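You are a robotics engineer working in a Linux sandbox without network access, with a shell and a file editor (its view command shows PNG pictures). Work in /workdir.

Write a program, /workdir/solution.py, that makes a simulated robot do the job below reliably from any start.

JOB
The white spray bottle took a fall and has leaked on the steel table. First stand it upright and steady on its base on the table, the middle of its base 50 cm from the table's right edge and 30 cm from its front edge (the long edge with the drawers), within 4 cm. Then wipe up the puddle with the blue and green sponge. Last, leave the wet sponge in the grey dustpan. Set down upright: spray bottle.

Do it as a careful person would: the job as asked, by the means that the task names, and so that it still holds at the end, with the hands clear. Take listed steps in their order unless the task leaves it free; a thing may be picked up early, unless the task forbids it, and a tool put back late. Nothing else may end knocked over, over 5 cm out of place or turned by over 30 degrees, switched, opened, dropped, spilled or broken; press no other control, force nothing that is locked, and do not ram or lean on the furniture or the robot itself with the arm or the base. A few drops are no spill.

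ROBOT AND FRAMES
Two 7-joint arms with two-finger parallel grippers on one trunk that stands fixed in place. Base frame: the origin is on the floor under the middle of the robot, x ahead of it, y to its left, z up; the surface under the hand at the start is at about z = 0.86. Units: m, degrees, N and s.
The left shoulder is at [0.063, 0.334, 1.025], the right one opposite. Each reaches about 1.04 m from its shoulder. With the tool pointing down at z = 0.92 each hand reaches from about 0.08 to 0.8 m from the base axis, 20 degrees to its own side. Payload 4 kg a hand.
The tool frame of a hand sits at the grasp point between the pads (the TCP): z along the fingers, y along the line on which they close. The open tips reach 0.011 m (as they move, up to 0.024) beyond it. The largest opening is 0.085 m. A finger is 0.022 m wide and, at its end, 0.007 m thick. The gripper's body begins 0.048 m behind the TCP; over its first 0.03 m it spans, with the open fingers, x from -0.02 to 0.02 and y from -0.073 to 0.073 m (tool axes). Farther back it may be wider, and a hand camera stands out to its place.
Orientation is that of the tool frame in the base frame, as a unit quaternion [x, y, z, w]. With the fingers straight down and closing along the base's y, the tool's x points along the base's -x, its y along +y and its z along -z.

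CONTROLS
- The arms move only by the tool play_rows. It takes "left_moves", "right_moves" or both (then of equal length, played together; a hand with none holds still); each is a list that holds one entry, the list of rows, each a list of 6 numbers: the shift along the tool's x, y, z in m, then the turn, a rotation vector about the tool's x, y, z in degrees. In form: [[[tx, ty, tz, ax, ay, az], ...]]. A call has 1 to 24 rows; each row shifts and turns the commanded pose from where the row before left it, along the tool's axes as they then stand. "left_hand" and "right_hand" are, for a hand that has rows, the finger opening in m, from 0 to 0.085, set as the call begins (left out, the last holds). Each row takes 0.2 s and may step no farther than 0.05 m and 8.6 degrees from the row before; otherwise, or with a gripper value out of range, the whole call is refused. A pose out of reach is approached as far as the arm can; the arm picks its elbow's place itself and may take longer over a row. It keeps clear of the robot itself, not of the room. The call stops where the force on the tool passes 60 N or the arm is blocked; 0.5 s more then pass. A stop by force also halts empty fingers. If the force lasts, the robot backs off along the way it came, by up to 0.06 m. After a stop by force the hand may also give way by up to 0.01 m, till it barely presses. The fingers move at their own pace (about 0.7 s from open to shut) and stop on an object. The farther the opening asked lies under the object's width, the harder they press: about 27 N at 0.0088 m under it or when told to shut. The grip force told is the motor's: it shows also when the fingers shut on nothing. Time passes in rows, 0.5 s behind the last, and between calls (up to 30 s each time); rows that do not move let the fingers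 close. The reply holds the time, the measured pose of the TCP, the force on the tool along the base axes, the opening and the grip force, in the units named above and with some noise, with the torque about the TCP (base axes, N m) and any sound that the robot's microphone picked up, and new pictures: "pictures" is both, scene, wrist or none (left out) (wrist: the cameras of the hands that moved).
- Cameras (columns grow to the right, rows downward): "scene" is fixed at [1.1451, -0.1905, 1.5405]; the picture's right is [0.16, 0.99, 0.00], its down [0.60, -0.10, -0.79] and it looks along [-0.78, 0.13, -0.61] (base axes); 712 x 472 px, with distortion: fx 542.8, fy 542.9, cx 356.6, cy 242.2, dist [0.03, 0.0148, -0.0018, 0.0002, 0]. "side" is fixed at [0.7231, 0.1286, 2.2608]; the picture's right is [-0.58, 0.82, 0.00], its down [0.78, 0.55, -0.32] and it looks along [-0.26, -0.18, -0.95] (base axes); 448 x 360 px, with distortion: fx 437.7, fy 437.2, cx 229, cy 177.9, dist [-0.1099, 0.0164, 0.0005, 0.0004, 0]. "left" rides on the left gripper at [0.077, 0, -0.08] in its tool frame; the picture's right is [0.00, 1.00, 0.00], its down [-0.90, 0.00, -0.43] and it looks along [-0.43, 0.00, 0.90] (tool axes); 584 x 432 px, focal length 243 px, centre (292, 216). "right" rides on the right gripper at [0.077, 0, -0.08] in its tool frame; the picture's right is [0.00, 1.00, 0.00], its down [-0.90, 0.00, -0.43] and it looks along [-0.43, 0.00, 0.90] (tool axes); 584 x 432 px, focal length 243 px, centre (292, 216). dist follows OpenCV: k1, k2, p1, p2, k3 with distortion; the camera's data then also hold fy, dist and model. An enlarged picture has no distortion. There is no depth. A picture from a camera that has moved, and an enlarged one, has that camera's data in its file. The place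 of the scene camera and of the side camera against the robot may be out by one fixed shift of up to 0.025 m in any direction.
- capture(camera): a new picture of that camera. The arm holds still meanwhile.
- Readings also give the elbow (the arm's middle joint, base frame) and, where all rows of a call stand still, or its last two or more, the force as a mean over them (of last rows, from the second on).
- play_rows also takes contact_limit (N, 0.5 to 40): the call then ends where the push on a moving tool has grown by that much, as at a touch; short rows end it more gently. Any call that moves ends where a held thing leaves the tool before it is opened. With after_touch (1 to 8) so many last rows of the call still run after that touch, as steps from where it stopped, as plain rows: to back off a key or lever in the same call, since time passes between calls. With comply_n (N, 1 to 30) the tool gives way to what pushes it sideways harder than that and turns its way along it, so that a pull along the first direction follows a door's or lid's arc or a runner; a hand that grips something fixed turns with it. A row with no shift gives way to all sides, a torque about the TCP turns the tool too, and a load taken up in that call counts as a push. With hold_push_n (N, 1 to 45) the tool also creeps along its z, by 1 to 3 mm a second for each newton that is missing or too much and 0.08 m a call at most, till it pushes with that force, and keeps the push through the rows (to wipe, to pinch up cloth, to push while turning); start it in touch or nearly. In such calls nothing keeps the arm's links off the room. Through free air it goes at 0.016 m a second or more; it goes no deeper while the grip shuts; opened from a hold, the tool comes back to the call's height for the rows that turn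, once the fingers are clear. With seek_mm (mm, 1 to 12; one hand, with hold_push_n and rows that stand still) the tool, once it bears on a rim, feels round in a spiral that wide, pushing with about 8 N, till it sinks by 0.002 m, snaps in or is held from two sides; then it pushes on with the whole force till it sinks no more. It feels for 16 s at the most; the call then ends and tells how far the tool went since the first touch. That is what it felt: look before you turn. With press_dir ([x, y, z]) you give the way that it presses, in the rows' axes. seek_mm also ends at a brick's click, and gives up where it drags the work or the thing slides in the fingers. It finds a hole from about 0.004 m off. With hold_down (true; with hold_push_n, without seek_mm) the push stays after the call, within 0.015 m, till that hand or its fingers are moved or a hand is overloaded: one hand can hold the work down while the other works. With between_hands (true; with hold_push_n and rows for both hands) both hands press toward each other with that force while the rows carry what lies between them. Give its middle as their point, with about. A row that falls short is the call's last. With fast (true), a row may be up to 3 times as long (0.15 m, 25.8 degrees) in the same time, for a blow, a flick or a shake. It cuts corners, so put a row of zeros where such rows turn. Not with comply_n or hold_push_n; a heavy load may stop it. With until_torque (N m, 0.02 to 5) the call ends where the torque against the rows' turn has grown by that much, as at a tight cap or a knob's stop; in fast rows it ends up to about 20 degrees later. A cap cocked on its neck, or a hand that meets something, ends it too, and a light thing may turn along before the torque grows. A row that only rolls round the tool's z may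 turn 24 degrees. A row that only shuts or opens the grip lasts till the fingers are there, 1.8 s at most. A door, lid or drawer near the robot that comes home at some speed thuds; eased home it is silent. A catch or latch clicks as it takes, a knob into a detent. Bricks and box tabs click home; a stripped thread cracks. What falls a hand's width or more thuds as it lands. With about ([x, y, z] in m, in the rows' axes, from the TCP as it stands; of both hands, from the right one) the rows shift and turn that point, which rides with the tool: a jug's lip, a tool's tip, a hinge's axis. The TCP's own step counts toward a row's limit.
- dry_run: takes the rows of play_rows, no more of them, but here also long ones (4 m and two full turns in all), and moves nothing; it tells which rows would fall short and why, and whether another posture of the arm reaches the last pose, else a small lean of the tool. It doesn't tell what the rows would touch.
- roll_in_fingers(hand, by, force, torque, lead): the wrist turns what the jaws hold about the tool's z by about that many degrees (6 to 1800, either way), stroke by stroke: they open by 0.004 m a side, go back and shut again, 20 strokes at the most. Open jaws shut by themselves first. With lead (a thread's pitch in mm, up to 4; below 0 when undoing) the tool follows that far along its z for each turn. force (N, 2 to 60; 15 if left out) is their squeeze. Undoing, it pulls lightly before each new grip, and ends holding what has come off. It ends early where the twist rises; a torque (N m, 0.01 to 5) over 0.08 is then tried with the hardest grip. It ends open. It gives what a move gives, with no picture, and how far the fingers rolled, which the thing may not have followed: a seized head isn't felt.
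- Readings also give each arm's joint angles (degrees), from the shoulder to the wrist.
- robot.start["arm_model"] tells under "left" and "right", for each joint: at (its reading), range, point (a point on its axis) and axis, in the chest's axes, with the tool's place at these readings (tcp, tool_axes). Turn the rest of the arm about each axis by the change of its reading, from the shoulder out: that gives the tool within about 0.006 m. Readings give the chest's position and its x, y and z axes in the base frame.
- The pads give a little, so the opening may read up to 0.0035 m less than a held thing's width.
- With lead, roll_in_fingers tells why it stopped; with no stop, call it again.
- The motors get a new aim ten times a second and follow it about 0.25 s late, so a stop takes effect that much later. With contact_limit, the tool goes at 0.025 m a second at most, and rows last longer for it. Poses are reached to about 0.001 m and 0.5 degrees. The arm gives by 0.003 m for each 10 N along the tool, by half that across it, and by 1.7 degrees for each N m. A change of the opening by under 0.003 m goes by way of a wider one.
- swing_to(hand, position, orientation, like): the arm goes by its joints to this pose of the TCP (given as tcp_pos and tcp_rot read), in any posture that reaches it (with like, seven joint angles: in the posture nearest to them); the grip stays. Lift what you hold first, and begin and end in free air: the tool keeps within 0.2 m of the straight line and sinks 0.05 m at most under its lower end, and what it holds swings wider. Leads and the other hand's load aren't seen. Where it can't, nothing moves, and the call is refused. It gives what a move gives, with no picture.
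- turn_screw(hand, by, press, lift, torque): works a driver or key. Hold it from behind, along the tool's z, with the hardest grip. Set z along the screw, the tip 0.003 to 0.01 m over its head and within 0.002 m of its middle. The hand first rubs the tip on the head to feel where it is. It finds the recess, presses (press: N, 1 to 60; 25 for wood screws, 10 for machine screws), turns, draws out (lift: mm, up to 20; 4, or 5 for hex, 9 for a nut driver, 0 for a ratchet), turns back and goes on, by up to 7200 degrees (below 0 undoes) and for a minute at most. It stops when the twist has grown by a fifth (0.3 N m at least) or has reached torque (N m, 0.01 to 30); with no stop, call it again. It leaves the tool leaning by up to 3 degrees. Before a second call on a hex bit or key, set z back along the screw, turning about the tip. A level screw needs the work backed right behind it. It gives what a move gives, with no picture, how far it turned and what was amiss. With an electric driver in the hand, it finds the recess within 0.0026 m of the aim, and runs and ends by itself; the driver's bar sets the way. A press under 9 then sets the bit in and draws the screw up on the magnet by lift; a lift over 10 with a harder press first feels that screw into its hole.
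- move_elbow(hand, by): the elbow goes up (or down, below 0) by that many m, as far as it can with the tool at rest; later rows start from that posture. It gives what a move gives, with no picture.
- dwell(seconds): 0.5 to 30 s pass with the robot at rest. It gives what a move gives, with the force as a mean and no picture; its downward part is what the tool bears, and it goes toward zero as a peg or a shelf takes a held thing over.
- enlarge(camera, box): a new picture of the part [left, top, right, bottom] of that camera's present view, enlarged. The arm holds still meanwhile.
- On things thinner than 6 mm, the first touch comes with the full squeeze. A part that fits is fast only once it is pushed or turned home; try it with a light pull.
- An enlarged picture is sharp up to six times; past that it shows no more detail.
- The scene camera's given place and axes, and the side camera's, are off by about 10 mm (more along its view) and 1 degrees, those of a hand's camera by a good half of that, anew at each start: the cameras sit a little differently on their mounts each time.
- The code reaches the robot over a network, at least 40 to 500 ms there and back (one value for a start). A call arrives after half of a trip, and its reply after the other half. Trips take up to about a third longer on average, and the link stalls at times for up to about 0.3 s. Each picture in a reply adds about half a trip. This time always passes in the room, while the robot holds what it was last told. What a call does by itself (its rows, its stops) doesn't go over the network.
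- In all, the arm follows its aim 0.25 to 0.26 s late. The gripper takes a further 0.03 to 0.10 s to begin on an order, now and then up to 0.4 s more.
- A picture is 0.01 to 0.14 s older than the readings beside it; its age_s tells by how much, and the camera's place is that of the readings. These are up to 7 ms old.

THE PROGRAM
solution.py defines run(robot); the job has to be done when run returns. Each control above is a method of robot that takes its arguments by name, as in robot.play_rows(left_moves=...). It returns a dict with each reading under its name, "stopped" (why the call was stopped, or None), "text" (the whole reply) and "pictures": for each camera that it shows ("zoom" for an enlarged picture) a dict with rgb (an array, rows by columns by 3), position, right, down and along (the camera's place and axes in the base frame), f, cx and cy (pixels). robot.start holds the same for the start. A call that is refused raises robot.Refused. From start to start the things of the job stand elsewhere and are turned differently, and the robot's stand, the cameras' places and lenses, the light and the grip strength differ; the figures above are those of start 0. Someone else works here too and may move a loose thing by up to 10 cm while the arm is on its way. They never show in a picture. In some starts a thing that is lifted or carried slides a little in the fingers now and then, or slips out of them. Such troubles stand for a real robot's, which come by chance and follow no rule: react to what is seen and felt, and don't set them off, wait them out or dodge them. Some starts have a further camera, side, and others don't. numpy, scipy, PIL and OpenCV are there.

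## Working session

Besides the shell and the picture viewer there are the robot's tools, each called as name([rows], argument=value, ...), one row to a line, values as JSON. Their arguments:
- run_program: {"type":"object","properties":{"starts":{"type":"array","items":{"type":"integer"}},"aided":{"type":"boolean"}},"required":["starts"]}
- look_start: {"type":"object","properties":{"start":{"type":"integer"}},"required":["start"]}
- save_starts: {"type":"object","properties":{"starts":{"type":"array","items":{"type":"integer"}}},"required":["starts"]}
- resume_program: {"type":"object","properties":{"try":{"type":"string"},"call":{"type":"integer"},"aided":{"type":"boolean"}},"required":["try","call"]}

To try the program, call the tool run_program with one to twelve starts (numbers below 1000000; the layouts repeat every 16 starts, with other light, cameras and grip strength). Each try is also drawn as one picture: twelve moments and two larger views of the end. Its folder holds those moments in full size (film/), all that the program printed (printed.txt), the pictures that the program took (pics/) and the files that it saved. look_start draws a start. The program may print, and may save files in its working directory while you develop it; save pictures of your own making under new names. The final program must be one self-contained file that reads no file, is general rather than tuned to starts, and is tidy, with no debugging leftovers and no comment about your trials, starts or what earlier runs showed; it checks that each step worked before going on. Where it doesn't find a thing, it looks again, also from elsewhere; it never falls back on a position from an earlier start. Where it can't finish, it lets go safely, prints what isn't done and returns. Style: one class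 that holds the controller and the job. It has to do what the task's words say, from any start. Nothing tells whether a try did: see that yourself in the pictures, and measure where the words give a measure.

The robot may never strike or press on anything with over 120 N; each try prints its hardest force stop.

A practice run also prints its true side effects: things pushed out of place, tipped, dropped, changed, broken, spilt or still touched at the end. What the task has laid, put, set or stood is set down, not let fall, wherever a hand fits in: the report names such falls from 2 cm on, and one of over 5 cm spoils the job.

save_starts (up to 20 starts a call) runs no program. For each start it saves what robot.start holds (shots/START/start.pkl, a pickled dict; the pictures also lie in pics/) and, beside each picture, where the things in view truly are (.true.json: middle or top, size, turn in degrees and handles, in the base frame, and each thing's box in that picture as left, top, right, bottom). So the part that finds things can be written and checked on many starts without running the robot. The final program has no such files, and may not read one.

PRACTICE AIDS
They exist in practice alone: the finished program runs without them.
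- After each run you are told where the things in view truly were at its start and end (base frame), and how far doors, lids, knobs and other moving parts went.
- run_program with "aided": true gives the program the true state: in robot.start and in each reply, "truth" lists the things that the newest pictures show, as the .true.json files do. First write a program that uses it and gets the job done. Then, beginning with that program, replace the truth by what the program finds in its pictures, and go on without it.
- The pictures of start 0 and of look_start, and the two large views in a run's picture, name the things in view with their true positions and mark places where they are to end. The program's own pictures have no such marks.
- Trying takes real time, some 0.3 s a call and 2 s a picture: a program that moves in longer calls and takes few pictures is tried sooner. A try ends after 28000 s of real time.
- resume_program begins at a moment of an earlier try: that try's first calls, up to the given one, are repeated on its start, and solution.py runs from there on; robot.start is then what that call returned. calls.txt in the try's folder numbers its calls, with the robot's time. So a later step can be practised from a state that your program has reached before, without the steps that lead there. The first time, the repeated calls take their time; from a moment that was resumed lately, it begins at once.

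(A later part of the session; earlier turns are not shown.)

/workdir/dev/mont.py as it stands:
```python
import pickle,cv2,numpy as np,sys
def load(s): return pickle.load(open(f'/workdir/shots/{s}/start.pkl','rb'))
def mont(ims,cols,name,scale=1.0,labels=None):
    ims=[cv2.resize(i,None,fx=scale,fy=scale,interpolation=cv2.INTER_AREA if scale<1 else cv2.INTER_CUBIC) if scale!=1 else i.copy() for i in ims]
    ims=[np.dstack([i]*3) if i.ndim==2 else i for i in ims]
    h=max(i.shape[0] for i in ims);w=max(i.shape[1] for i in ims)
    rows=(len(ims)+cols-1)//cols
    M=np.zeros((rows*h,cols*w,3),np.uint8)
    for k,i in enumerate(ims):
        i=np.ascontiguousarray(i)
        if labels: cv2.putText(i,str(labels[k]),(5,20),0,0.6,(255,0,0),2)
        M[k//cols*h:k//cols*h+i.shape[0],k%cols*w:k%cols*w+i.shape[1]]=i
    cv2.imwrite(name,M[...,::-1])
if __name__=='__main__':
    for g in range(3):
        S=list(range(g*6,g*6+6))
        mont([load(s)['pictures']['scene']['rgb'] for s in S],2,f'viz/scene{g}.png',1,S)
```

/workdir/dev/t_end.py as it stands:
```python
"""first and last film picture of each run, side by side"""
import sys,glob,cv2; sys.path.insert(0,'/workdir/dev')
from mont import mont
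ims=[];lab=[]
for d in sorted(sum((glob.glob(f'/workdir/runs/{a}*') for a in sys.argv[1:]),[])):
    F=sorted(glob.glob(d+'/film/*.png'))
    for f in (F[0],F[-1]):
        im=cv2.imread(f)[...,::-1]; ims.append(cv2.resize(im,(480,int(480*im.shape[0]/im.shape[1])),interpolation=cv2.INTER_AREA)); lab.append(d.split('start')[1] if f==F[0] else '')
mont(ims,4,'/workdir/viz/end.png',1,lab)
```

run_program(starts=[2000,2001,2002,2003,2004,2005,2006,2007,2008,2009,2010,2011])

```text
start 2000: the program ran to its end; ended at 183 s after 95 calls; force stops 0; side effects: none; picture: runs/019_start2000/film.png
truly, at the start (base frame, m): spray bottle middle [0.37, 0.132, 0.888], turned -75.0 degrees; buffer table top [0.6, 0.21, 0.86], turned -90.0 degrees; sponge middle [0.349, -0.273, 0.876]; dustpan top [0.563, -0.335, 0.865], turned 88.0 degrees; tape measure middle [0.581, 0.16, 0.893], turned 1.0 degrees; spray bottle trigger middle [0.273, 0.145, 0.888], turned to -0.0 degrees (shut 0.0, open 20.0); dustpan middle [0.562, -0.373, 0.892], turned 88.0 degrees
truly, at the end (base frame, m): spray bottle middle [0.505, -0.001, 0.995], turned 15.0 degrees; buffer table top [0.6, 0.21, 0.86], turned -90.0 degrees; sponge middle [0.568, -0.333, 0.88]; dustpan top [0.563, -0.335, 0.865], turned 88.0 degrees; spray bottle trigger middle [0.47, -0.01, 1.085], turned to -0.0 degrees (shut 0.0, open 20.0); dustpan middle [0.562, -0.373, 0.892], turned 88.0 degrees; tape measure middle [0.581, 0.16, 0.893], turned 1.0 degrees
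truly, parts that move: spray bottle trigger turns from 0 (shut) to 20 (open) degrees: -0 at the start, -0 to -0 on the way, -0 at the end; supply drawer slides from 0 (shut) to 360 (open) mm: 0 at the start, 0 to 0 on the way, 0 at the end; tool drawer slides from 0 (shut) to 360 (open) mm: 0 at the start, 0 to 0 on the way, 0 at the end; kitchen scale tare button slides from 0 (shut) to 2 (open) mm: -0 at the start, -0 to -0 on the way, -0 at the end

start 2001: the program ran to its end; ended at 233 s after 96 calls; force stops 0; side effects: none; picture: runs/019_start2001/film.png
truly, at the start (base frame, m): spray bottle middle [0.345, 0.3, 0.887], turned -86.0 degrees; buffer table top [0.65, 0.26, 0.86], turned -90.0 degrees; sponge middle [0.313, -0.315, 0.876]; dustpan top [0.62, -0.23, 0.865], turned -90.0 degrees; spray bottle trigger middle [0.253, 0.33, 0.885], turned to -0.0 degrees (shut 0.0, open 20.0); tape measure middle [0.571, 0.3, 0.893], turned 1.0 degrees
truly, at the end (base frame, m): spray bottle middle [0.563, 0.051, 0.995], turned 15.0 degrees; buffer table top [0.65, 0.26, 0.86], turned -90.0 degrees; sponge middle [0.625, -0.233, 0.88]; dustpan top [0.62, -0.23, 0.865], turned -90.0 degrees; spray bottle trigger middle [0.528, 0.042, 1.085], turned to -0.0 degrees (shut 0.0, open 20.0); tape measure middle [0.571, 0.3, 0.893], turned 1.0 degrees; dustpan middle [0.62, -0.192, 0.892], turned -90.0 degrees
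truly, parts that move: spray bottle trigger turns from 0 (shut) to 20 (open) degrees: -0 at the start, -0 to -0 on the way, -0 at the end; supply drawer slides from 0 (shut) to 360 (open) mm: 0 at the start, 0 to 0 on the way, 0 at the end; kitchen scale tare button slides from 0 (shut) to 2 (open) mm: -0 at the start, -0 to -0 on the way, -0 at the end; tool drawer slides from 0 (shut) to 360 (open) mm: 0 at the start, 0 to 0 on the way, 0 at the end

start 2002: the program ran to its end; ended at 198 s after 96 calls; force stops 0; side effects: none; picture: runs/019_start2002/film.png
truly, at the start (base frame, m): spray bottle middle [0.42, 0.202, 0.888], turned -75.0 degrees; buffer table top [0.65, 0.26, 0.86], turned -90.0 degrees; sponge middle [0.407, -0.257, 0.876]; dustpan top [0.621, -0.326, 0.865], turned -94.0 degrees; spray bottle trigger middle [0.323, 0.215, 0.888], turned to -0.0 degrees (shut 0.0, open 20.0); tape measure middle [0.631, 0.23, 0.893], turned 1.0 degrees
truly, at the end (base frame, m): spray bottle middle [0.556, 0.051, 0.995], turned 15.0 degrees; buffer table top [0.65, 0.26, 0.86], turned -90.0 degrees; sponge middle [0.621, -0.331, 0.88]; dustpan top [0.621, -0.326, 0.865], turned -94.0 degrees; spray bottle trigger middle [0.52, 0.042, 1.085], turned to -0.0 degrees (shut 0.0, open 20.0); tape measure middle [0.631, 0.23, 0.893], turned 1.0 degrees; dustpan middle [0.624, -0.288, 0.892], turned -94.0 degrees
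truly, parts that move: spray bottle trigger turns from 0 (shut) to 20 (open) degrees: -0 at the start, -0 to -0 on the way, -0 at the end; supply drawer slides from 0 (shut) to 360 (open) mm: 0 at the start, 0 to 0 on the way, 0 at the end; tool drawer slides from 0 (shut) to 360 (open) mm: 0 at the start, 0 to 0 on the way, 0 at the end; kitchen scale tare button slides from 0 (shut) to 2 (open) mm: -0 at the start, -0 to -0 on the way, -0 at the end

start 2003: the program ran to its end; ended at 181 s after 94 calls; force stops 0; side effects: none; picture: runs/019_start2003/film.png
truly, at the start (base frame, m): spray bottle middle [0.337, 0.274, 0.887], turned -75.0 degrees; buffer table top [0.6, 0.26, 0.86], turned -90.0 degrees; sponge middle [0.327, -0.207, 0.876]; dustpan top [0.581, -0.233, 0.865], turned 83.0 degrees; spray bottle trigger middle [0.241, 0.286, 0.885], turned to -0.0 degrees (shut 0.0, open 20.0); tape measure middle [0.549, 0.3, 0.893], turned 1.0 degrees; dustpan middle [0.576, -0.271, 0.892], turned 83.0 degrees; supply drawer middle [0.375, -0.09, 0.743], slid to 0.0 (shut 0.0, open 0.36)
truly, at the end (base frame, m): spray bottle middle [0.512, 0.053, 0.995], turned 16.0 degrees; buffer table top [0.6, 0.26, 0.86], turned -90.0 degrees; sponge middle [0.589, -0.232, 0.88]; dustpan top [0.581, -0.233, 0.865], turned 83.0 degrees; spray bottle trigger middle [0.477, 0.043, 1.085], turned to -0.0 degrees (shut 0.0, open 20.0); tape measure middle [0.549, 0.3, 0.893], turned 1.0 degrees; dustpan middle [0.576, -0.271, 0.892], turned 83.0 degrees
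truly, parts that move: spray bottle trigger turns from 0 (shut) to 20 (open) degrees: -0 at the start, -0 to -0 on the way, -0 at the end; supply drawer slides from 0 (shut) to 360 (open) mm: 0 at the start, 0 to 0 on the way, 0 at the end; kitchen scale tare button slides from 0 (shut) to 2 (open) mm: -0 at the start, -0 to -0 on the way, -0 at the end; tool drawer slides from 0 (shut) to 360 (open) mm: 0 at the start, 0 to 0 on the way, 0 at the end

start 2004: the program ran to its end; ended at 190 s after 95 calls; force stops 0; side effects: none; picture: runs/019_start2004/film.png
truly, at the start (base frame, m): spray bottle middle [0.42, 0.238, 0.888], turned -75.0 degrees; buffer table top [0.65, 0.31, 0.86], turned -90.0 degrees; sponge middle [0.368, -0.241, 0.876]; dustpan top [0.68, -0.264, 0.865], turned -90.0 degrees; spray bottle trigger middle [0.323, 0.251, 0.888], turned to -0.0 degrees (shut 0.0, open 20.0); tape measure middle [0.631, 0.266, 0.893], turned 1.0 degrees
truly, at the end (base frame, m): spray bottle middle [0.558, 0.107, 0.995], turned 15.0 degrees; buffer table top [0.65, 0.31, 0.86], turned -90.0 degrees; sponge middle [0.683, -0.268, 0.88]; dustpan top [0.68, -0.264, 0.865], turned -90.0 degrees; spray bottle trigger middle [0.523, 0.098, 1.085], turned to -0.0 degrees (shut 0.0, open 20.0); tape measure middle [0.631, 0.266, 0.893], turned 1.0 degrees
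truly, parts that move: spray bottle trigger turns from 0 (shut) to 20 (open) degrees: -0 at the start, -0 to -0 on the way, -0 at the end; supply drawer slides from 0 (shut) to 360 (open) mm: 0 at the start, 0 to 0 on the way, 0 at the end; kitchen scale tare button slides from 0 (shut) to 2 (open) mm: -0 at the start, -0 to -0 on the way, -0 at the end

start 2005: the program ran to its end; ended at 212 s after 100 calls; force stops 0; side effects: none; picture: runs/019_start2005/film.png
truly, at the start (base frame, m): spray bottle middle [0.42, 0.156, 0.888], turned -75.0 degrees; sponge middle [0.442, -0.273, 0.876]; dustpan top [0.68, -0.346, 0.865], turned -90.0 degrees; spray bottle trigger middle [0.323, 0.169, 0.888], turned to -0.0 degrees (shut 0.0, open 20.0); tape measure middle [0.631, 0.184, 0.893], turned 1.0 degrees; dustpan middle [0.68, -0.308, 0.892], turned -90.0 degrees; supply drawer middle [0.425, -0.14, 0.743], slid to 0.0 (shut 0.0, open 0.36)
truly, at the end (base frame, m): spray bottle middle [0.558, 0.002, 0.995], turned 15.0 degrees; sponge middle [0.682, -0.345, 0.88]; dustpan top [0.68, -0.346, 0.865], turned -90.0 degrees; spray bottle trigger middle [0.522, -0.008, 1.085], turned to -0.0 degrees (shut 0.0, open 20.0); tape measure middle [0.631, 0.184, 0.893], turned 1.0 degrees
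truly, parts that move: spray bottle trigger turns from 0 (shut) to 20 (open) degrees: -0 at the start, -0 to -0 on the way, -0 at the end; supply drawer slides from 0 (shut) to 360 (open) mm: 0 at the start, 0 to 0 on the way, 0 at the end; kitchen scale tare button slides from 0 (shut) to 2 (open) mm: -0 at the start, -0 to -0 on the way, -0 at the end

start 2006: the program ran to its end; ended at 213 s after 98 calls; force stops 0; side effects: none; picture: runs/019_start2006/film.png
truly, at the start (base frame, m): spray bottle middle [0.391, 0.221, 0.888], turned -75.0 degrees; buffer table top [0.65, 0.21, 0.86], turned -90.0 degrees; sponge middle [0.431, -0.297, 0.876]; dustpan top [0.65, -0.28, 0.865], turned -90.0 degrees; spray bottle trigger middle [0.294, 0.233, 0.888], turned to -0.0 degrees (shut 0.0, open 20.0); tape measure middle [0.601, 0.25, 0.893], turned 1.0 degrees; dustpan middle [0.65, -0.242, 0.892], turned -90.0 degrees
truly, at the end (base frame, m): spray bottle middle [0.562, 0.008, 0.995], turned 16.0 degrees; buffer table top [0.65, 0.21, 0.86], turned -90.0 degrees; sponge middle [0.65, -0.28, 0.88]; dustpan top [0.65, -0.28, 0.865], turned -90.0 degrees; spray bottle trigger middle [0.527, -0.003, 1.085], turned to -0.0 degrees (shut 0.0, open 20.0); tape measure middle [0.601, 0.25, 0.893], turned 1.0 degrees; dustpan middle [0.65, -0.242, 0.892], turned -90.0 degrees
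truly, parts that move: spray bottle trigger turns from 0 (shut) to 20 (open) degrees: -0 at the start, -0 to -0 on the way, -0 at the end; supply drawer slides from 0 (shut) to 360 (open) mm: 0 at the start, 0 to 0 on the way, 0 at the end; tool drawer slides from 0 (shut) to 360 (open) mm: 0 at the start, 0 to 0 on the way, 0 at the end; kitchen scale tare button slides from 0 (shut) to 2 (open) mm: -0 at the start, -0 to -0 on the way, -0 at the end

start 2007: the program ran to its end; ended at 210 s after 99 calls; force stops 0; side effects: none; picture: runs/019_start2007/film.png
truly, at the start (base frame, m): spray bottle middle [0.42, 0.209, 0.888], turned -75.0 degrees; buffer table top [0.65, 0.26, 0.86], turned -90.0 degrees; sponge middle [0.474, -0.313, 0.876]; dustpan top [0.68, -0.293, 0.865], turned -90.0 degrees; spray bottle trigger middle [0.323, 0.222, 0.888], turned to -0.0 degrees (shut 0.0, open 20.0); tape measure middle [0.631, 0.237, 0.893], turned 1.0 degrees
truly, at the end (base frame, m): spray bottle middle [0.561, 0.05, 0.995], turned 15.0 degrees; buffer table top [0.65, 0.26, 0.86], turned -90.0 degrees; sponge middle [0.686, -0.293, 0.88]; dustpan top [0.68, -0.293, 0.865], turned -90.0 degrees; spray bottle trigger middle [0.525, 0.04, 1.085], turned to -0.0 degrees (shut 0.0, open 20.0); tape measure middle [0.631, 0.237, 0.893], turned 1.0 degrees
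truly, parts that move: spray bottle trigger turns from 0 (shut) to 20 (open) degrees: -0 at the start, -0 to -0 on the way, -0 at the end; supply drawer slides from 0 (shut) to 360 (open) mm: 0 at the start, 0 to 0 on the way, 0 at the end; kitchen scale tare button slides from 0 (shut) to 2 (open) mm: -0 at the start, -0 to -0 on the way, -0 at the end

start 2008: the program ran to its end; ended at 227 s after 109 calls; force stops 0; side effects: none; picture: runs/019_start2008/film.png
truly, at the start (base frame, m): spray bottle middle [0.42, 0.211, 0.888], turned -75.0 degrees; buffer table top [0.65, 0.26, 0.86], turned -90.0 degrees; sponge middle [0.369, -0.244, 0.876]; dustpan top [0.64, -0.335, 0.865], turned -94.0 degrees; spray bottle trigger middle [0.323, 0.224, 0.888], turned to -0.0 degrees (shut 0.0, open 20.0); tape measure middle [0.631, 0.239, 0.893], turned 1.0 degrees; supply drawer middle [0.425, -0.09, 0.743], slid to 0.0 (shut 0.0, open 0.36)
truly, at the end (base frame, m): spray bottle middle [0.565, 0.051, 0.995], turned 11.0 degrees; buffer table top [0.65, 0.26, 0.86], turned -90.0 degrees; sponge middle [0.642, -0.339, 0.88]; dustpan top [0.64, -0.335, 0.865], turned -94.0 degrees; spray bottle trigger middle [0.529, 0.044, 1.085], turned to -0.0 degrees (shut 0.0, open 20.0); tape measure middle [0.631, 0.239, 0.893], turned 1.0 degrees; dustpan middle [0.643, -0.297, 0.892], turned -94.0 degrees
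truly, parts that move: spray bottle trigger turns from 0 (shut) to 20 (open) degrees: -0 at the start, -0 to -0 on the way, -0 at the end; supply drawer slides from 0 (shut) to 360 (open) mm: 0 at the start, 0 to 0 on the way, 0 at the end; kitchen scale tare button slides from 0 (shut) to 2 (open) mm: -0 at the start, -0 to -0 on the way, -0 at the end

start 2009: the program ran to its end; ended at 218 s after 97 calls; force stops 0; side effects: none; picture: runs/019_start2009/film.png
truly, at the start (base frame, m): spray bottle middle [0.39, 0.347, 0.887], turned -93.0 degrees; buffer table top [0.7, 0.31, 0.86], turned -90.0 degrees; sponge middle [0.39, -0.189, 0.876]; dustpan top [0.669, -0.18, 0.865], turned -90.0 degrees; spray bottle trigger middle [0.302, 0.388, 0.885], turned to -0.0 degrees (shut 0.0, open 20.0); dustpan middle [0.669, -0.142, 0.892], turned -90.0 degrees
truly, at the end (base frame, m): spray bottle middle [0.606, 0.101, 0.995], turned 16.0 degrees; buffer table top [0.7, 0.31, 0.86], turned -90.0 degrees; sponge middle [0.67, -0.188, 0.88]; dustpan top [0.669, -0.18, 0.865], turned -90.0 degrees; spray bottle trigger middle [0.571, 0.091, 1.085], turned to -0.0 degrees (shut 0.0, open 20.0); tape measure middle [0.62, 0.35, 0.893], turned 1.0 degrees
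truly, parts that move: spray bottle trigger turns from 0 (shut) to 20 (open) degrees: -0 at the start, -0 to -0 on the way, -0 at the end; supply drawer slides from 0 (shut) to 360 (open) mm: 0 at the start, 0 to 0 on the way, 0 at the end; tool drawer slides from 0 (shut) to 360 (open) mm: 0 at the start, 0 to 0 on the way, 0 at the end; kitchen scale tare button slides from 0 (shut) to 2 (open) mm: -0 at the start, -0 to -0 on the way, -0 at the end

start 2010: the program ran to its end; ended at 212 s after 99 calls; force stops 0; side effects: none; picture: runs/019_start2010/film.png
truly, at the start (base frame, m): spray bottle middle [0.47, 0.186, 0.888], turned -75.0 degrees; buffer table top [0.7, 0.21, 0.86], turned -90.0 degrees; sponge middle [0.448, -0.405, 0.876]; dustpan top [0.672, -0.252, 0.865], turned 96.0 degrees; spray bottle trigger middle [0.373, 0.199, 0.888], turned to -0.0 degrees (shut 0.0, open 20.0); tape measure middle [0.681, 0.214, 0.893], turned 1.0 degrees; dustpan middle [0.676, -0.29, 0.892], turned 96.0 degrees
truly, at the end (base frame, m): spray bottle middle [0.613, -0.001, 0.995], turned 16.0 degrees; buffer table top [0.7, 0.21, 0.86], turned -90.0 degrees; sponge middle [0.674, -0.25, 0.88]; dustpan top [0.672, -0.252, 0.865], turned 96.0 degrees; spray bottle trigger middle [0.578, -0.011, 1.085], turned to -0.0 degrees (shut 0.0, open 20.0)
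truly, parts that move: spray bottle trigger turns from 0 (shut) to 20 (open) degrees: -0 at the start, -0 to -0 on the way, -0 at the end; supply drawer slides from 0 (shut) to 360 (open) mm: 0 at the start, 0 to 0 on the way, 0 at the end; tool drawer slides from 0 (shut) to 360 (open) mm: 0 at the start, 0 to 0 on the way, 0 at the end; kitchen scale tare button slides from 0 (shut) to 2 (open) mm: -0 at the start, -0 to -0 on the way, -0 at the end

start 2011: the program ran to its end; ended at 227 s after 99 calls; force stops 0; side effects: none; picture: runs/019_start2011/film.png
truly, at the start (base frame, m): spray bottle middle [0.451, 0.222, 0.888], turned -75.0 degrees; buffer table top [0.65, 0.21, 0.86], turned -90.0 degrees; sponge middle [0.363, -0.413, 0.876]; dustpan top [0.711, -0.28, 0.865], turned -90.0 degrees; spray bottle trigger middle [0.354, 0.235, 0.888], turned to -0.0 degrees (shut 0.0, open 20.0); tape measure middle [0.662, 0.25, 0.893], turned 1.0 degrees
truly, at the end (base frame, m): spray bottle middle [0.567, -0.003, 0.995], turned 16.0 degrees; buffer table top [0.65, 0.21, 0.86], turned -90.0 degrees; sponge middle [0.719, -0.286, 0.88]; dustpan top [0.711, -0.28, 0.865], turned -90.0 degrees; spray bottle trigger middle [0.532, -0.013, 1.085], turned to -0.0 degrees (shut 0.0, open 20.0); tape measure middle [0.662, 0.25, 0.893], turned 1.0 degrees
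truly, parts that move: spray bottle trigger turns from 0 (shut) to 20 (open) degrees: -0 at the start, -0 to -0 on the way, -0 at the end; supply drawer slides from 0 (shut) to 360 (open) mm: 0 at the start, 0 to 0 on the way, 0 at the end; tool drawer slides from 0 (shut) to 360 (open) mm: 0 at the start, 0 to 0 on the way, 0 at the end; kitchen scale tare button slides from 0 (shut) to 2 (open) mm: -0 at the start, -0 to -0 on the way, -0 at the end
```

run_program(starts=[2012,2013,2014,2015])

```text
start 2012: the program ran to its end; ended at 219 s after 100 calls; force stops 0; side effects: none; picture: runs/020_start2012/film.png
truly, at the start (base frame, m): spray bottle middle [0.406, 0.272, 0.888], turned -75.0 degrees; buffer table top [0.6, 0.26, 0.86], turned -90.0 degrees; sponge middle [0.392, -0.254, 0.876]; dustpan top [0.628, -0.316, 0.865], turned -103.0 degrees; spray bottle trigger middle [0.309, 0.285, 0.888], turned to -0.0 degrees (shut 0.0, open 20.0); dustpan middle [0.637, -0.279, 0.892], turned -103.0 degrees; tape measure middle [0.617, 0.3, 0.893], turned 1.0 degrees
truly, at the end (base frame, m): spray bottle middle [0.507, 0.051, 0.995], turned 15.0 degrees; buffer table top [0.6, 0.26, 0.86], turned -90.0 degrees; sponge middle [0.631, -0.318, 0.88]; dustpan top [0.628, -0.316, 0.865], turned -103.0 degrees; spray bottle trigger middle [0.472, 0.042, 1.085], turned to -0.0 degrees (shut 0.0, open 20.0); tape measure middle [0.617, 0.3, 0.893], turned 1.0 degrees; dustpan middle [0.637, -0.279, 0.892], turned -103.0 degrees
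truly, parts that move: spray bottle trigger turns from 0 (shut) to 20 (open) degrees: -0 at the start, -0 to -0 on the way, -0 at the end; supply drawer slides from 0 (shut) to 360 (open) mm: 0 at the start, 0 to 0 on the way, 0 at the end; tool drawer slides from 0 (shut) to 360 (open) mm: 0 at the start, 0 to 0 on the way, 0 at the end; feed pusher slides from 0 (shut) to 1280 (open) mm: 0 at the start, 0 to 0 on the way, 0 at the end; kitchen scale tare button slides from 0 (shut) to 2 (open) mm: -0 at the start, -0 to -0 on the way, -0 at the end

start 2013: the program ran to its end; ended at 177 s after 94 calls; force stops 0; side effects: none; picture: runs/020_start2013/film.png
truly, at the start (base frame, m): spray bottle middle [0.47, 0.143, 0.888], turned -75.0 degrees; buffer table top [0.7, 0.21, 0.86], turned -90.0 degrees; sponge middle [0.457, -0.257, 0.876]; dustpan top [0.73, -0.359, 0.865], turned -90.0 degrees; spray bottle trigger middle [0.373, 0.156, 0.888], turned to -0.0 degrees (shut 0.0, open 20.0); tape measure middle [0.681, 0.171, 0.893], turned 1.0 degrees
truly, at the end (base frame, m): spray bottle middle [0.61, 0.006, 0.995], turned 16.0 degrees; buffer table top [0.7, 0.21, 0.86], turned -90.0 degrees; sponge middle [0.731, -0.361, 0.88]; dustpan top [0.73, -0.359, 0.865], turned -90.0 degrees; spray bottle trigger middle [0.574, -0.004, 1.085], turned to -0.0 degrees (shut 0.0, open 20.0)
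truly, parts that move: spray bottle trigger turns from 0 (shut) to 20 (open) degrees: -0 at the start, -0 to 0.1 on the way, -0 at the end; supply drawer slides from 0 (shut) to 360 (open) mm: 0 at the start, 0 to 0 on the way, 0 at the end; kitchen scale tare button slides from 0 (shut) to 2 (open) mm: -0 at the start, -0 to -0 on the way, -0 at the end

start 2014: the program ran to its end; ended at 211 s after 98 calls; force stops 0; side effects: none; picture: runs/020_start2014/film.png
truly, at the start (base frame, m): spray bottle middle [0.47, 0.178, 0.888], turned -75.0 degrees; buffer table top [0.7, 0.26, 0.86], turned -90.0 degrees; sponge middle [0.49, -0.361, 0.876]; dustpan top [0.73, -0.324, 0.865], turned -90.0 degrees; spray bottle trigger middle [0.373, 0.191, 0.888], turned to -0.0 degrees (shut 0.0, open 20.0); tape measure middle [0.681, 0.206, 0.893], turned 1.0 degrees
truly, at the end (base frame, m): spray bottle middle [0.613, 0.049, 0.995], turned 15.0 degrees; buffer table top [0.7, 0.26, 0.86], turned -90.0 degrees; sponge middle [0.734, -0.327, 0.88]; dustpan top [0.73, -0.324, 0.865], turned -90.0 degrees; spray bottle trigger middle [0.577, 0.039, 1.085], turned to -0.0 degrees (shut 0.0, open 20.0)
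truly, parts that move: spray bottle trigger turns from 0 (shut) to 20 (open) degrees: -0 at the start, -0 to -0 on the way, -0 at the end; supply drawer slides from 0 (shut) to 360 (open) mm: 0 at the start, 0 to 0 on the way, 0 at the end; kitchen scale tare button slides from 0 (shut) to 2 (open) mm: -0 at the start, -0 to -0 on the way, -0 at the end

start 2015: the program ran to its end; ended at 177 s after 92 calls; force stops 0; side effects: none; picture: runs/020_start2015/film.png
truly, at the start (base frame, m): spray bottle middle [0.37, 0.177, 0.888], turned -75.0 degrees; buffer table top [0.6, 0.26, 0.86], turned -90.0 degrees; sponge middle [0.402, -0.198, 0.876]; dustpan top [0.63, -0.325, 0.865], turned -90.0 degrees; spray bottle trigger middle [0.273, 0.19, 0.888], turned to -0.0 degrees (shut 0.0, open 20.0); tape measure middle [0.581, 0.205, 0.893], turned 1.0 degrees
truly, at the end (base frame, m): spray bottle middle [0.507, 0.052, 0.995], turned 14.0 degrees; buffer table top [0.6, 0.26, 0.86], turned -90.0 degrees; sponge middle [0.63, -0.324, 0.88]; dustpan top [0.63, -0.325, 0.865], turned -90.0 degrees; spray bottle trigger middle [0.471, 0.043, 1.085], turned to -0.0 degrees (shut 0.0, open 20.0); tape measure middle [0.581, 0.205, 0.893], turned 1.0 degrees; dustpan middle [0.63, -0.287, 0.892], turned -90.0 degrees
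truly, parts that move: spray bottle trigger turns from 0 (shut) to 20 (open) degrees: -0 at the start, -0 to -0 on the way, -0 at the end; kitchen scale tare button slides from 0 (shut) to 2 (open) mm: -0 at the start, -0 to -0 on the way, -0 at the end
```

```bash
cd /workdir; md5sum solution.py; for d in runs/019_* runs/020_*; do echo "$(basename $d) printed:$(wc -c < $d/printed.txt) $(ls $d/pics/*.png | sed -E 's/.*_([a-z]+)\.png/\1/' | cut -c1 | tr -d '\n')"; done; ls runs/019_start2008/pics | grep png | tr '\n' ' '; sed -i 's/mont(ims,4,/mont(ims,4,/' dev/t_end.py; python3 dev/t_end.py 019_start200[0-7]; cp viz/end.png viz/end_a.png; python3 dev/t_end.py 019_start200[89] 019_start201 020; cp viz/end.png viz/end_b.png
```

```text
960b567958c8cd0d1bb55b0ac4baee02  solution.py
019_start2000 printed:0 lrsslllrrrrrlllllllllrrrrrrrrl
019_start2001 printed:0 lrsslllrrrrrlllllllllrrrrrrrrl
019_start2002 printed:0 lrsslllrrrrrlllllllllrrrrrrrrl
019_start2003 printed:0 lrsslllrrrrrlllllllllrrrrrrrrl
019_start2004 printed:0 lrsslllrrrrrlllllllllrrrrrrrrl
019_start2005 printed:0 lrsslllrrrrrlllllllllrrrrrrrrl
019_start2006 printed:0 lrsslllrrrrrlllllllllrrrrrrrrl
019_start2007 printed:0 lrsslllrrrrrlllllllllrrrrrrrrl
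019_start2008 printed:0 lrsslllrrrrrlllllllllllllrrrrrsrrrl
019_start2009 printed:0 lrsslllrrrrrlllllllllrrrrrrrrl
019_start2010 printed:0 lrsslllrrrrrlllllllllrrrrrrrrl
019_start2011 printed:0 lrsslllrrrrrlllllllllrrrrrrrrl
020_start2012 printed:0 lrsslllrrrrrlllllllllrrrrrsrrrl
020_start2013 printed:0 lrsslllrrrrrlllllllllrrrrrsrrrl
020_start2014 printed:0 lrsslllrrrrrlllllllllrrrrrrrrl
020_start2015 printed:0 lrsslllrrrrrlllllllllrrrrrrrrl
000_left.png 000_right.png 000_scene.png 000_side.png 002_left.png 004_left.png 007_left.png 009_right.png 011_right.png 014_right.png 016_right.png 019_right.png 020_left.png 024_left.png 026_left.png 029_left.png 042_left.png 046_left.png 049_left.png 051_left.png 062_left.png 066_left.png 068_left.png 071_left.png 087_left.png 089_right.png 092_right.png 094_right.png 118_right.png 120_right.png 121_scene.png 123_right.png 130_right.png 131_right.png 135_left.png 
```

```bash
cd /workdir && md5sum solution.py && wc -l solution.py && ls viz/end_a.png viz/end_b.png && ls runs/019_start2008 runs/019_start2008/pics
```

```text
960b567958c8cd0d1bb55b0ac4baee02  solution.py
1238 solution.py
viz/end_a.png
viz/end_b.png
runs/019_start2008:
calls.txt
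film
film.png
pics
printed.txt
solution.py

runs/019_start2008/pics:
000_left.json
000_left.png
000_right.json
000_right.png
000_scene.json
000_scene.png
000_side.json
000_side.png
002_left.json
002_left.png
004_left.json
004_left.png
007_left.json
007_left.png
009_right.json
009_right.png
011_right.json
011_right.png
014_right.json
014_right.png
016_right.json
016_right.png
019_right.json
019_right.png
020_left.json
020_left.png
024_left.json
024_left.png
026_left.json
026_left.png
029_left.json
029_left.png
042_left.json
042_left.png
046_left.json
046_left.png
049_left.json
049_left.png
051_left.json
051_left.png
062_left.json
062_left.png
066_left.json
066_left.png
068_left.json
068_left.png
071_left.json
071_left.png
087_left.json
087_left.png
089_right.json
089_right.png
092_right.json
092_right.png
094_right.json
094_right.png
118_right.json
118_right.png
120_right.json
120_right.png
121_scene.json
121_scene.png
123_right.json
123_right.png
130_right.json
130_right.png
131_right.json
131_right.png
135_left.json
135_left.png
```

View /workdir/viz/end_a.png

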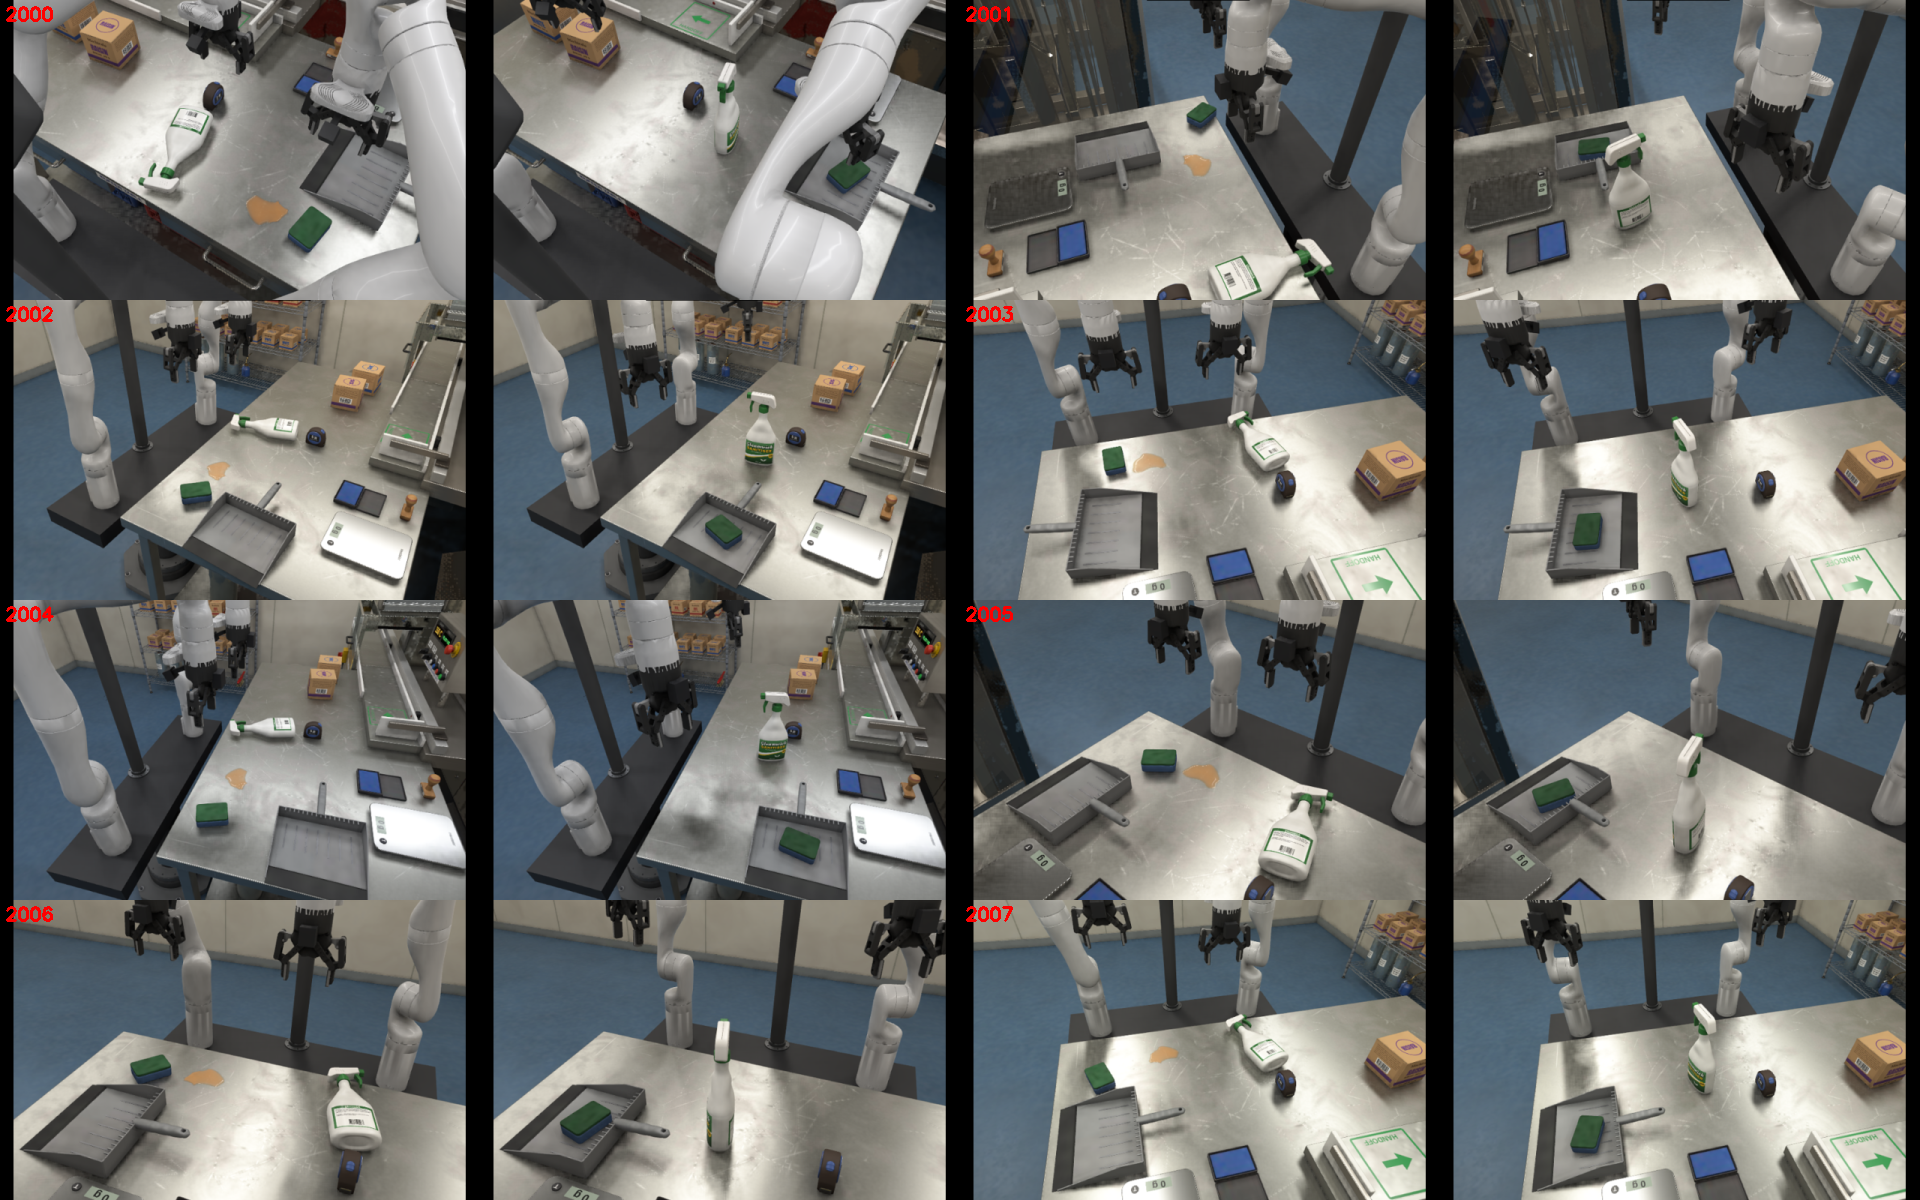

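View /workdir/viz/end_b.png

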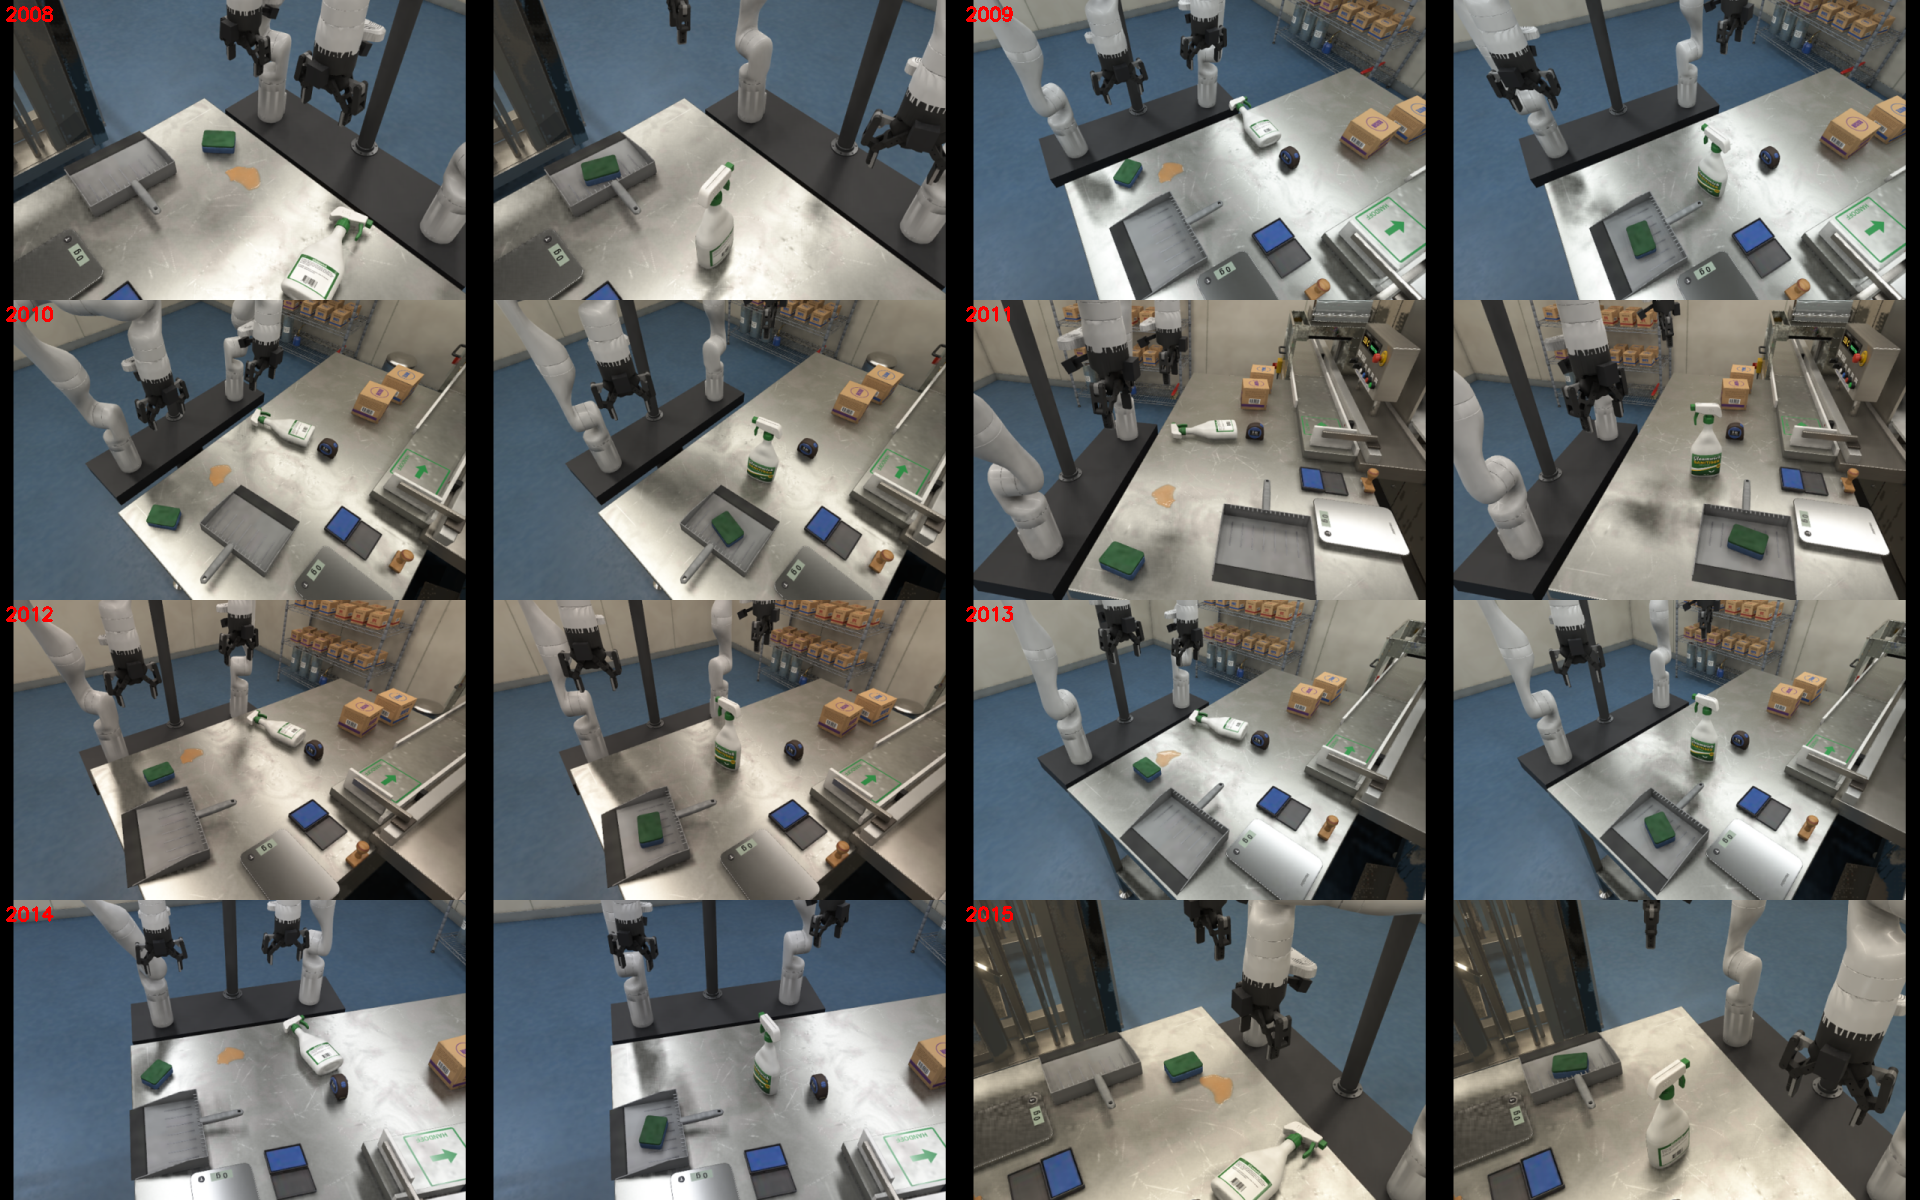

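```bash
cd /workdir && ls runs/019_start2000/pics | grep png | tr '\n' ' ' && echo && sed -n 20,75p runs/019_start2008/calls.txt | cut -c1-170 && python3 - <<'E'
import cv2, glob, os, numpy as np
def sheet(files, out, cols=3):
    ims=[]
    for f in files:
        im=cv2.resize(cv2.imread(f),(584,432))
        cv2.putText(im,os.path.basename(f),(5,22),0,0.7,(0,0,255),2)
        ims.append(im)
    while len(ims)%cols: ims.append(np.zeros_like(ims[0]))
    cv2.imwrite(out,np.vstack([np.hstack(ims[i:i+cols]) for i in range(0,len(ims),cols)]))
fs=sorted(f for f in glob.glob('runs/019_start2000/pics/*.png') if 'left' not in f)
sheet(fs[-9:],'viz/chk2000.png')
sheet([f'runs/019_start2008/pics/{n}_left.png' for n in ('024','026','029','042','046','049','051','062','066')],'viz/chk2008.png')
E
```

```text
000_left.png 000_right.png 000_scene.png 000_side.png 002_left.png 004_left.png 007_left.png 013_right.png 015_right.png 018_right.png 020_right.png 022_right.png 023_left.png 028_left.png 030_left.png 033_left.png 046_left.png 050_left.png 053_left.png 055_left.png 070_left.png 073_right.png 075_right.png 077_right.png 101_right.png 103_right.png 106_right.png 113_right.png 114_right.png 118_left.png 
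20 26.1 s capture
21 28.3 s play_rows
22 28.5 s capture
23 32.0 s play_rows
24 32.2 s capture
25 34.1 s play_rows
26 38.3 s play_rows
27 42.6 s play_rows
28 46.9 s play_rows
29 48.0 s play_rows
30 49.5 s play_rows
31 51.1 s play_rows
32 54.0 s play_rows
33 55.5 s play_rows
34 55.7 s capture
35 59.9 s play_rows
36 63.8 s play_rows
37 64.1 s capture
38 65.7 s play_rows
39 66.0 s capture
40 69.5 s play_rows
41 69.7 s capture
42 71.6 s play_rows
43 72.7 s play_rows
44 74.0 s play_rows
45 75.9 s play_rows
46 78.8 s play_rows
47 82.8 s play_rows
48 86.7 s play_rows
49 86.9 s capture
50 91.1 s play_rows
51 95.0 s play_rows
52 95.2 s capture
53 96.9 s play_rows
54 97.2 s capture
55 100.4 s play_rows
56 100.7 s capture
57 102.5 s play_rows
58 103.7 s play_rows
59 104.8 s play_rows
60 108.3 s play_rows
61 111.9 s play_rows
62 115.4 s play_rows
63 117.2 s play_rows
64 118.9 s play_rows
65 121.9 s play_rows
66 125.8 s play_rows
67 129.7 s play_rows
68 129.9 s capture
69 135.7 s play_rows
70 135.9 s capture
71 139.0 s play_rows
72 139.2 s capture
73 140.7 s play_rows
74 140.9 s capture
75 144.1 s play_rows
```

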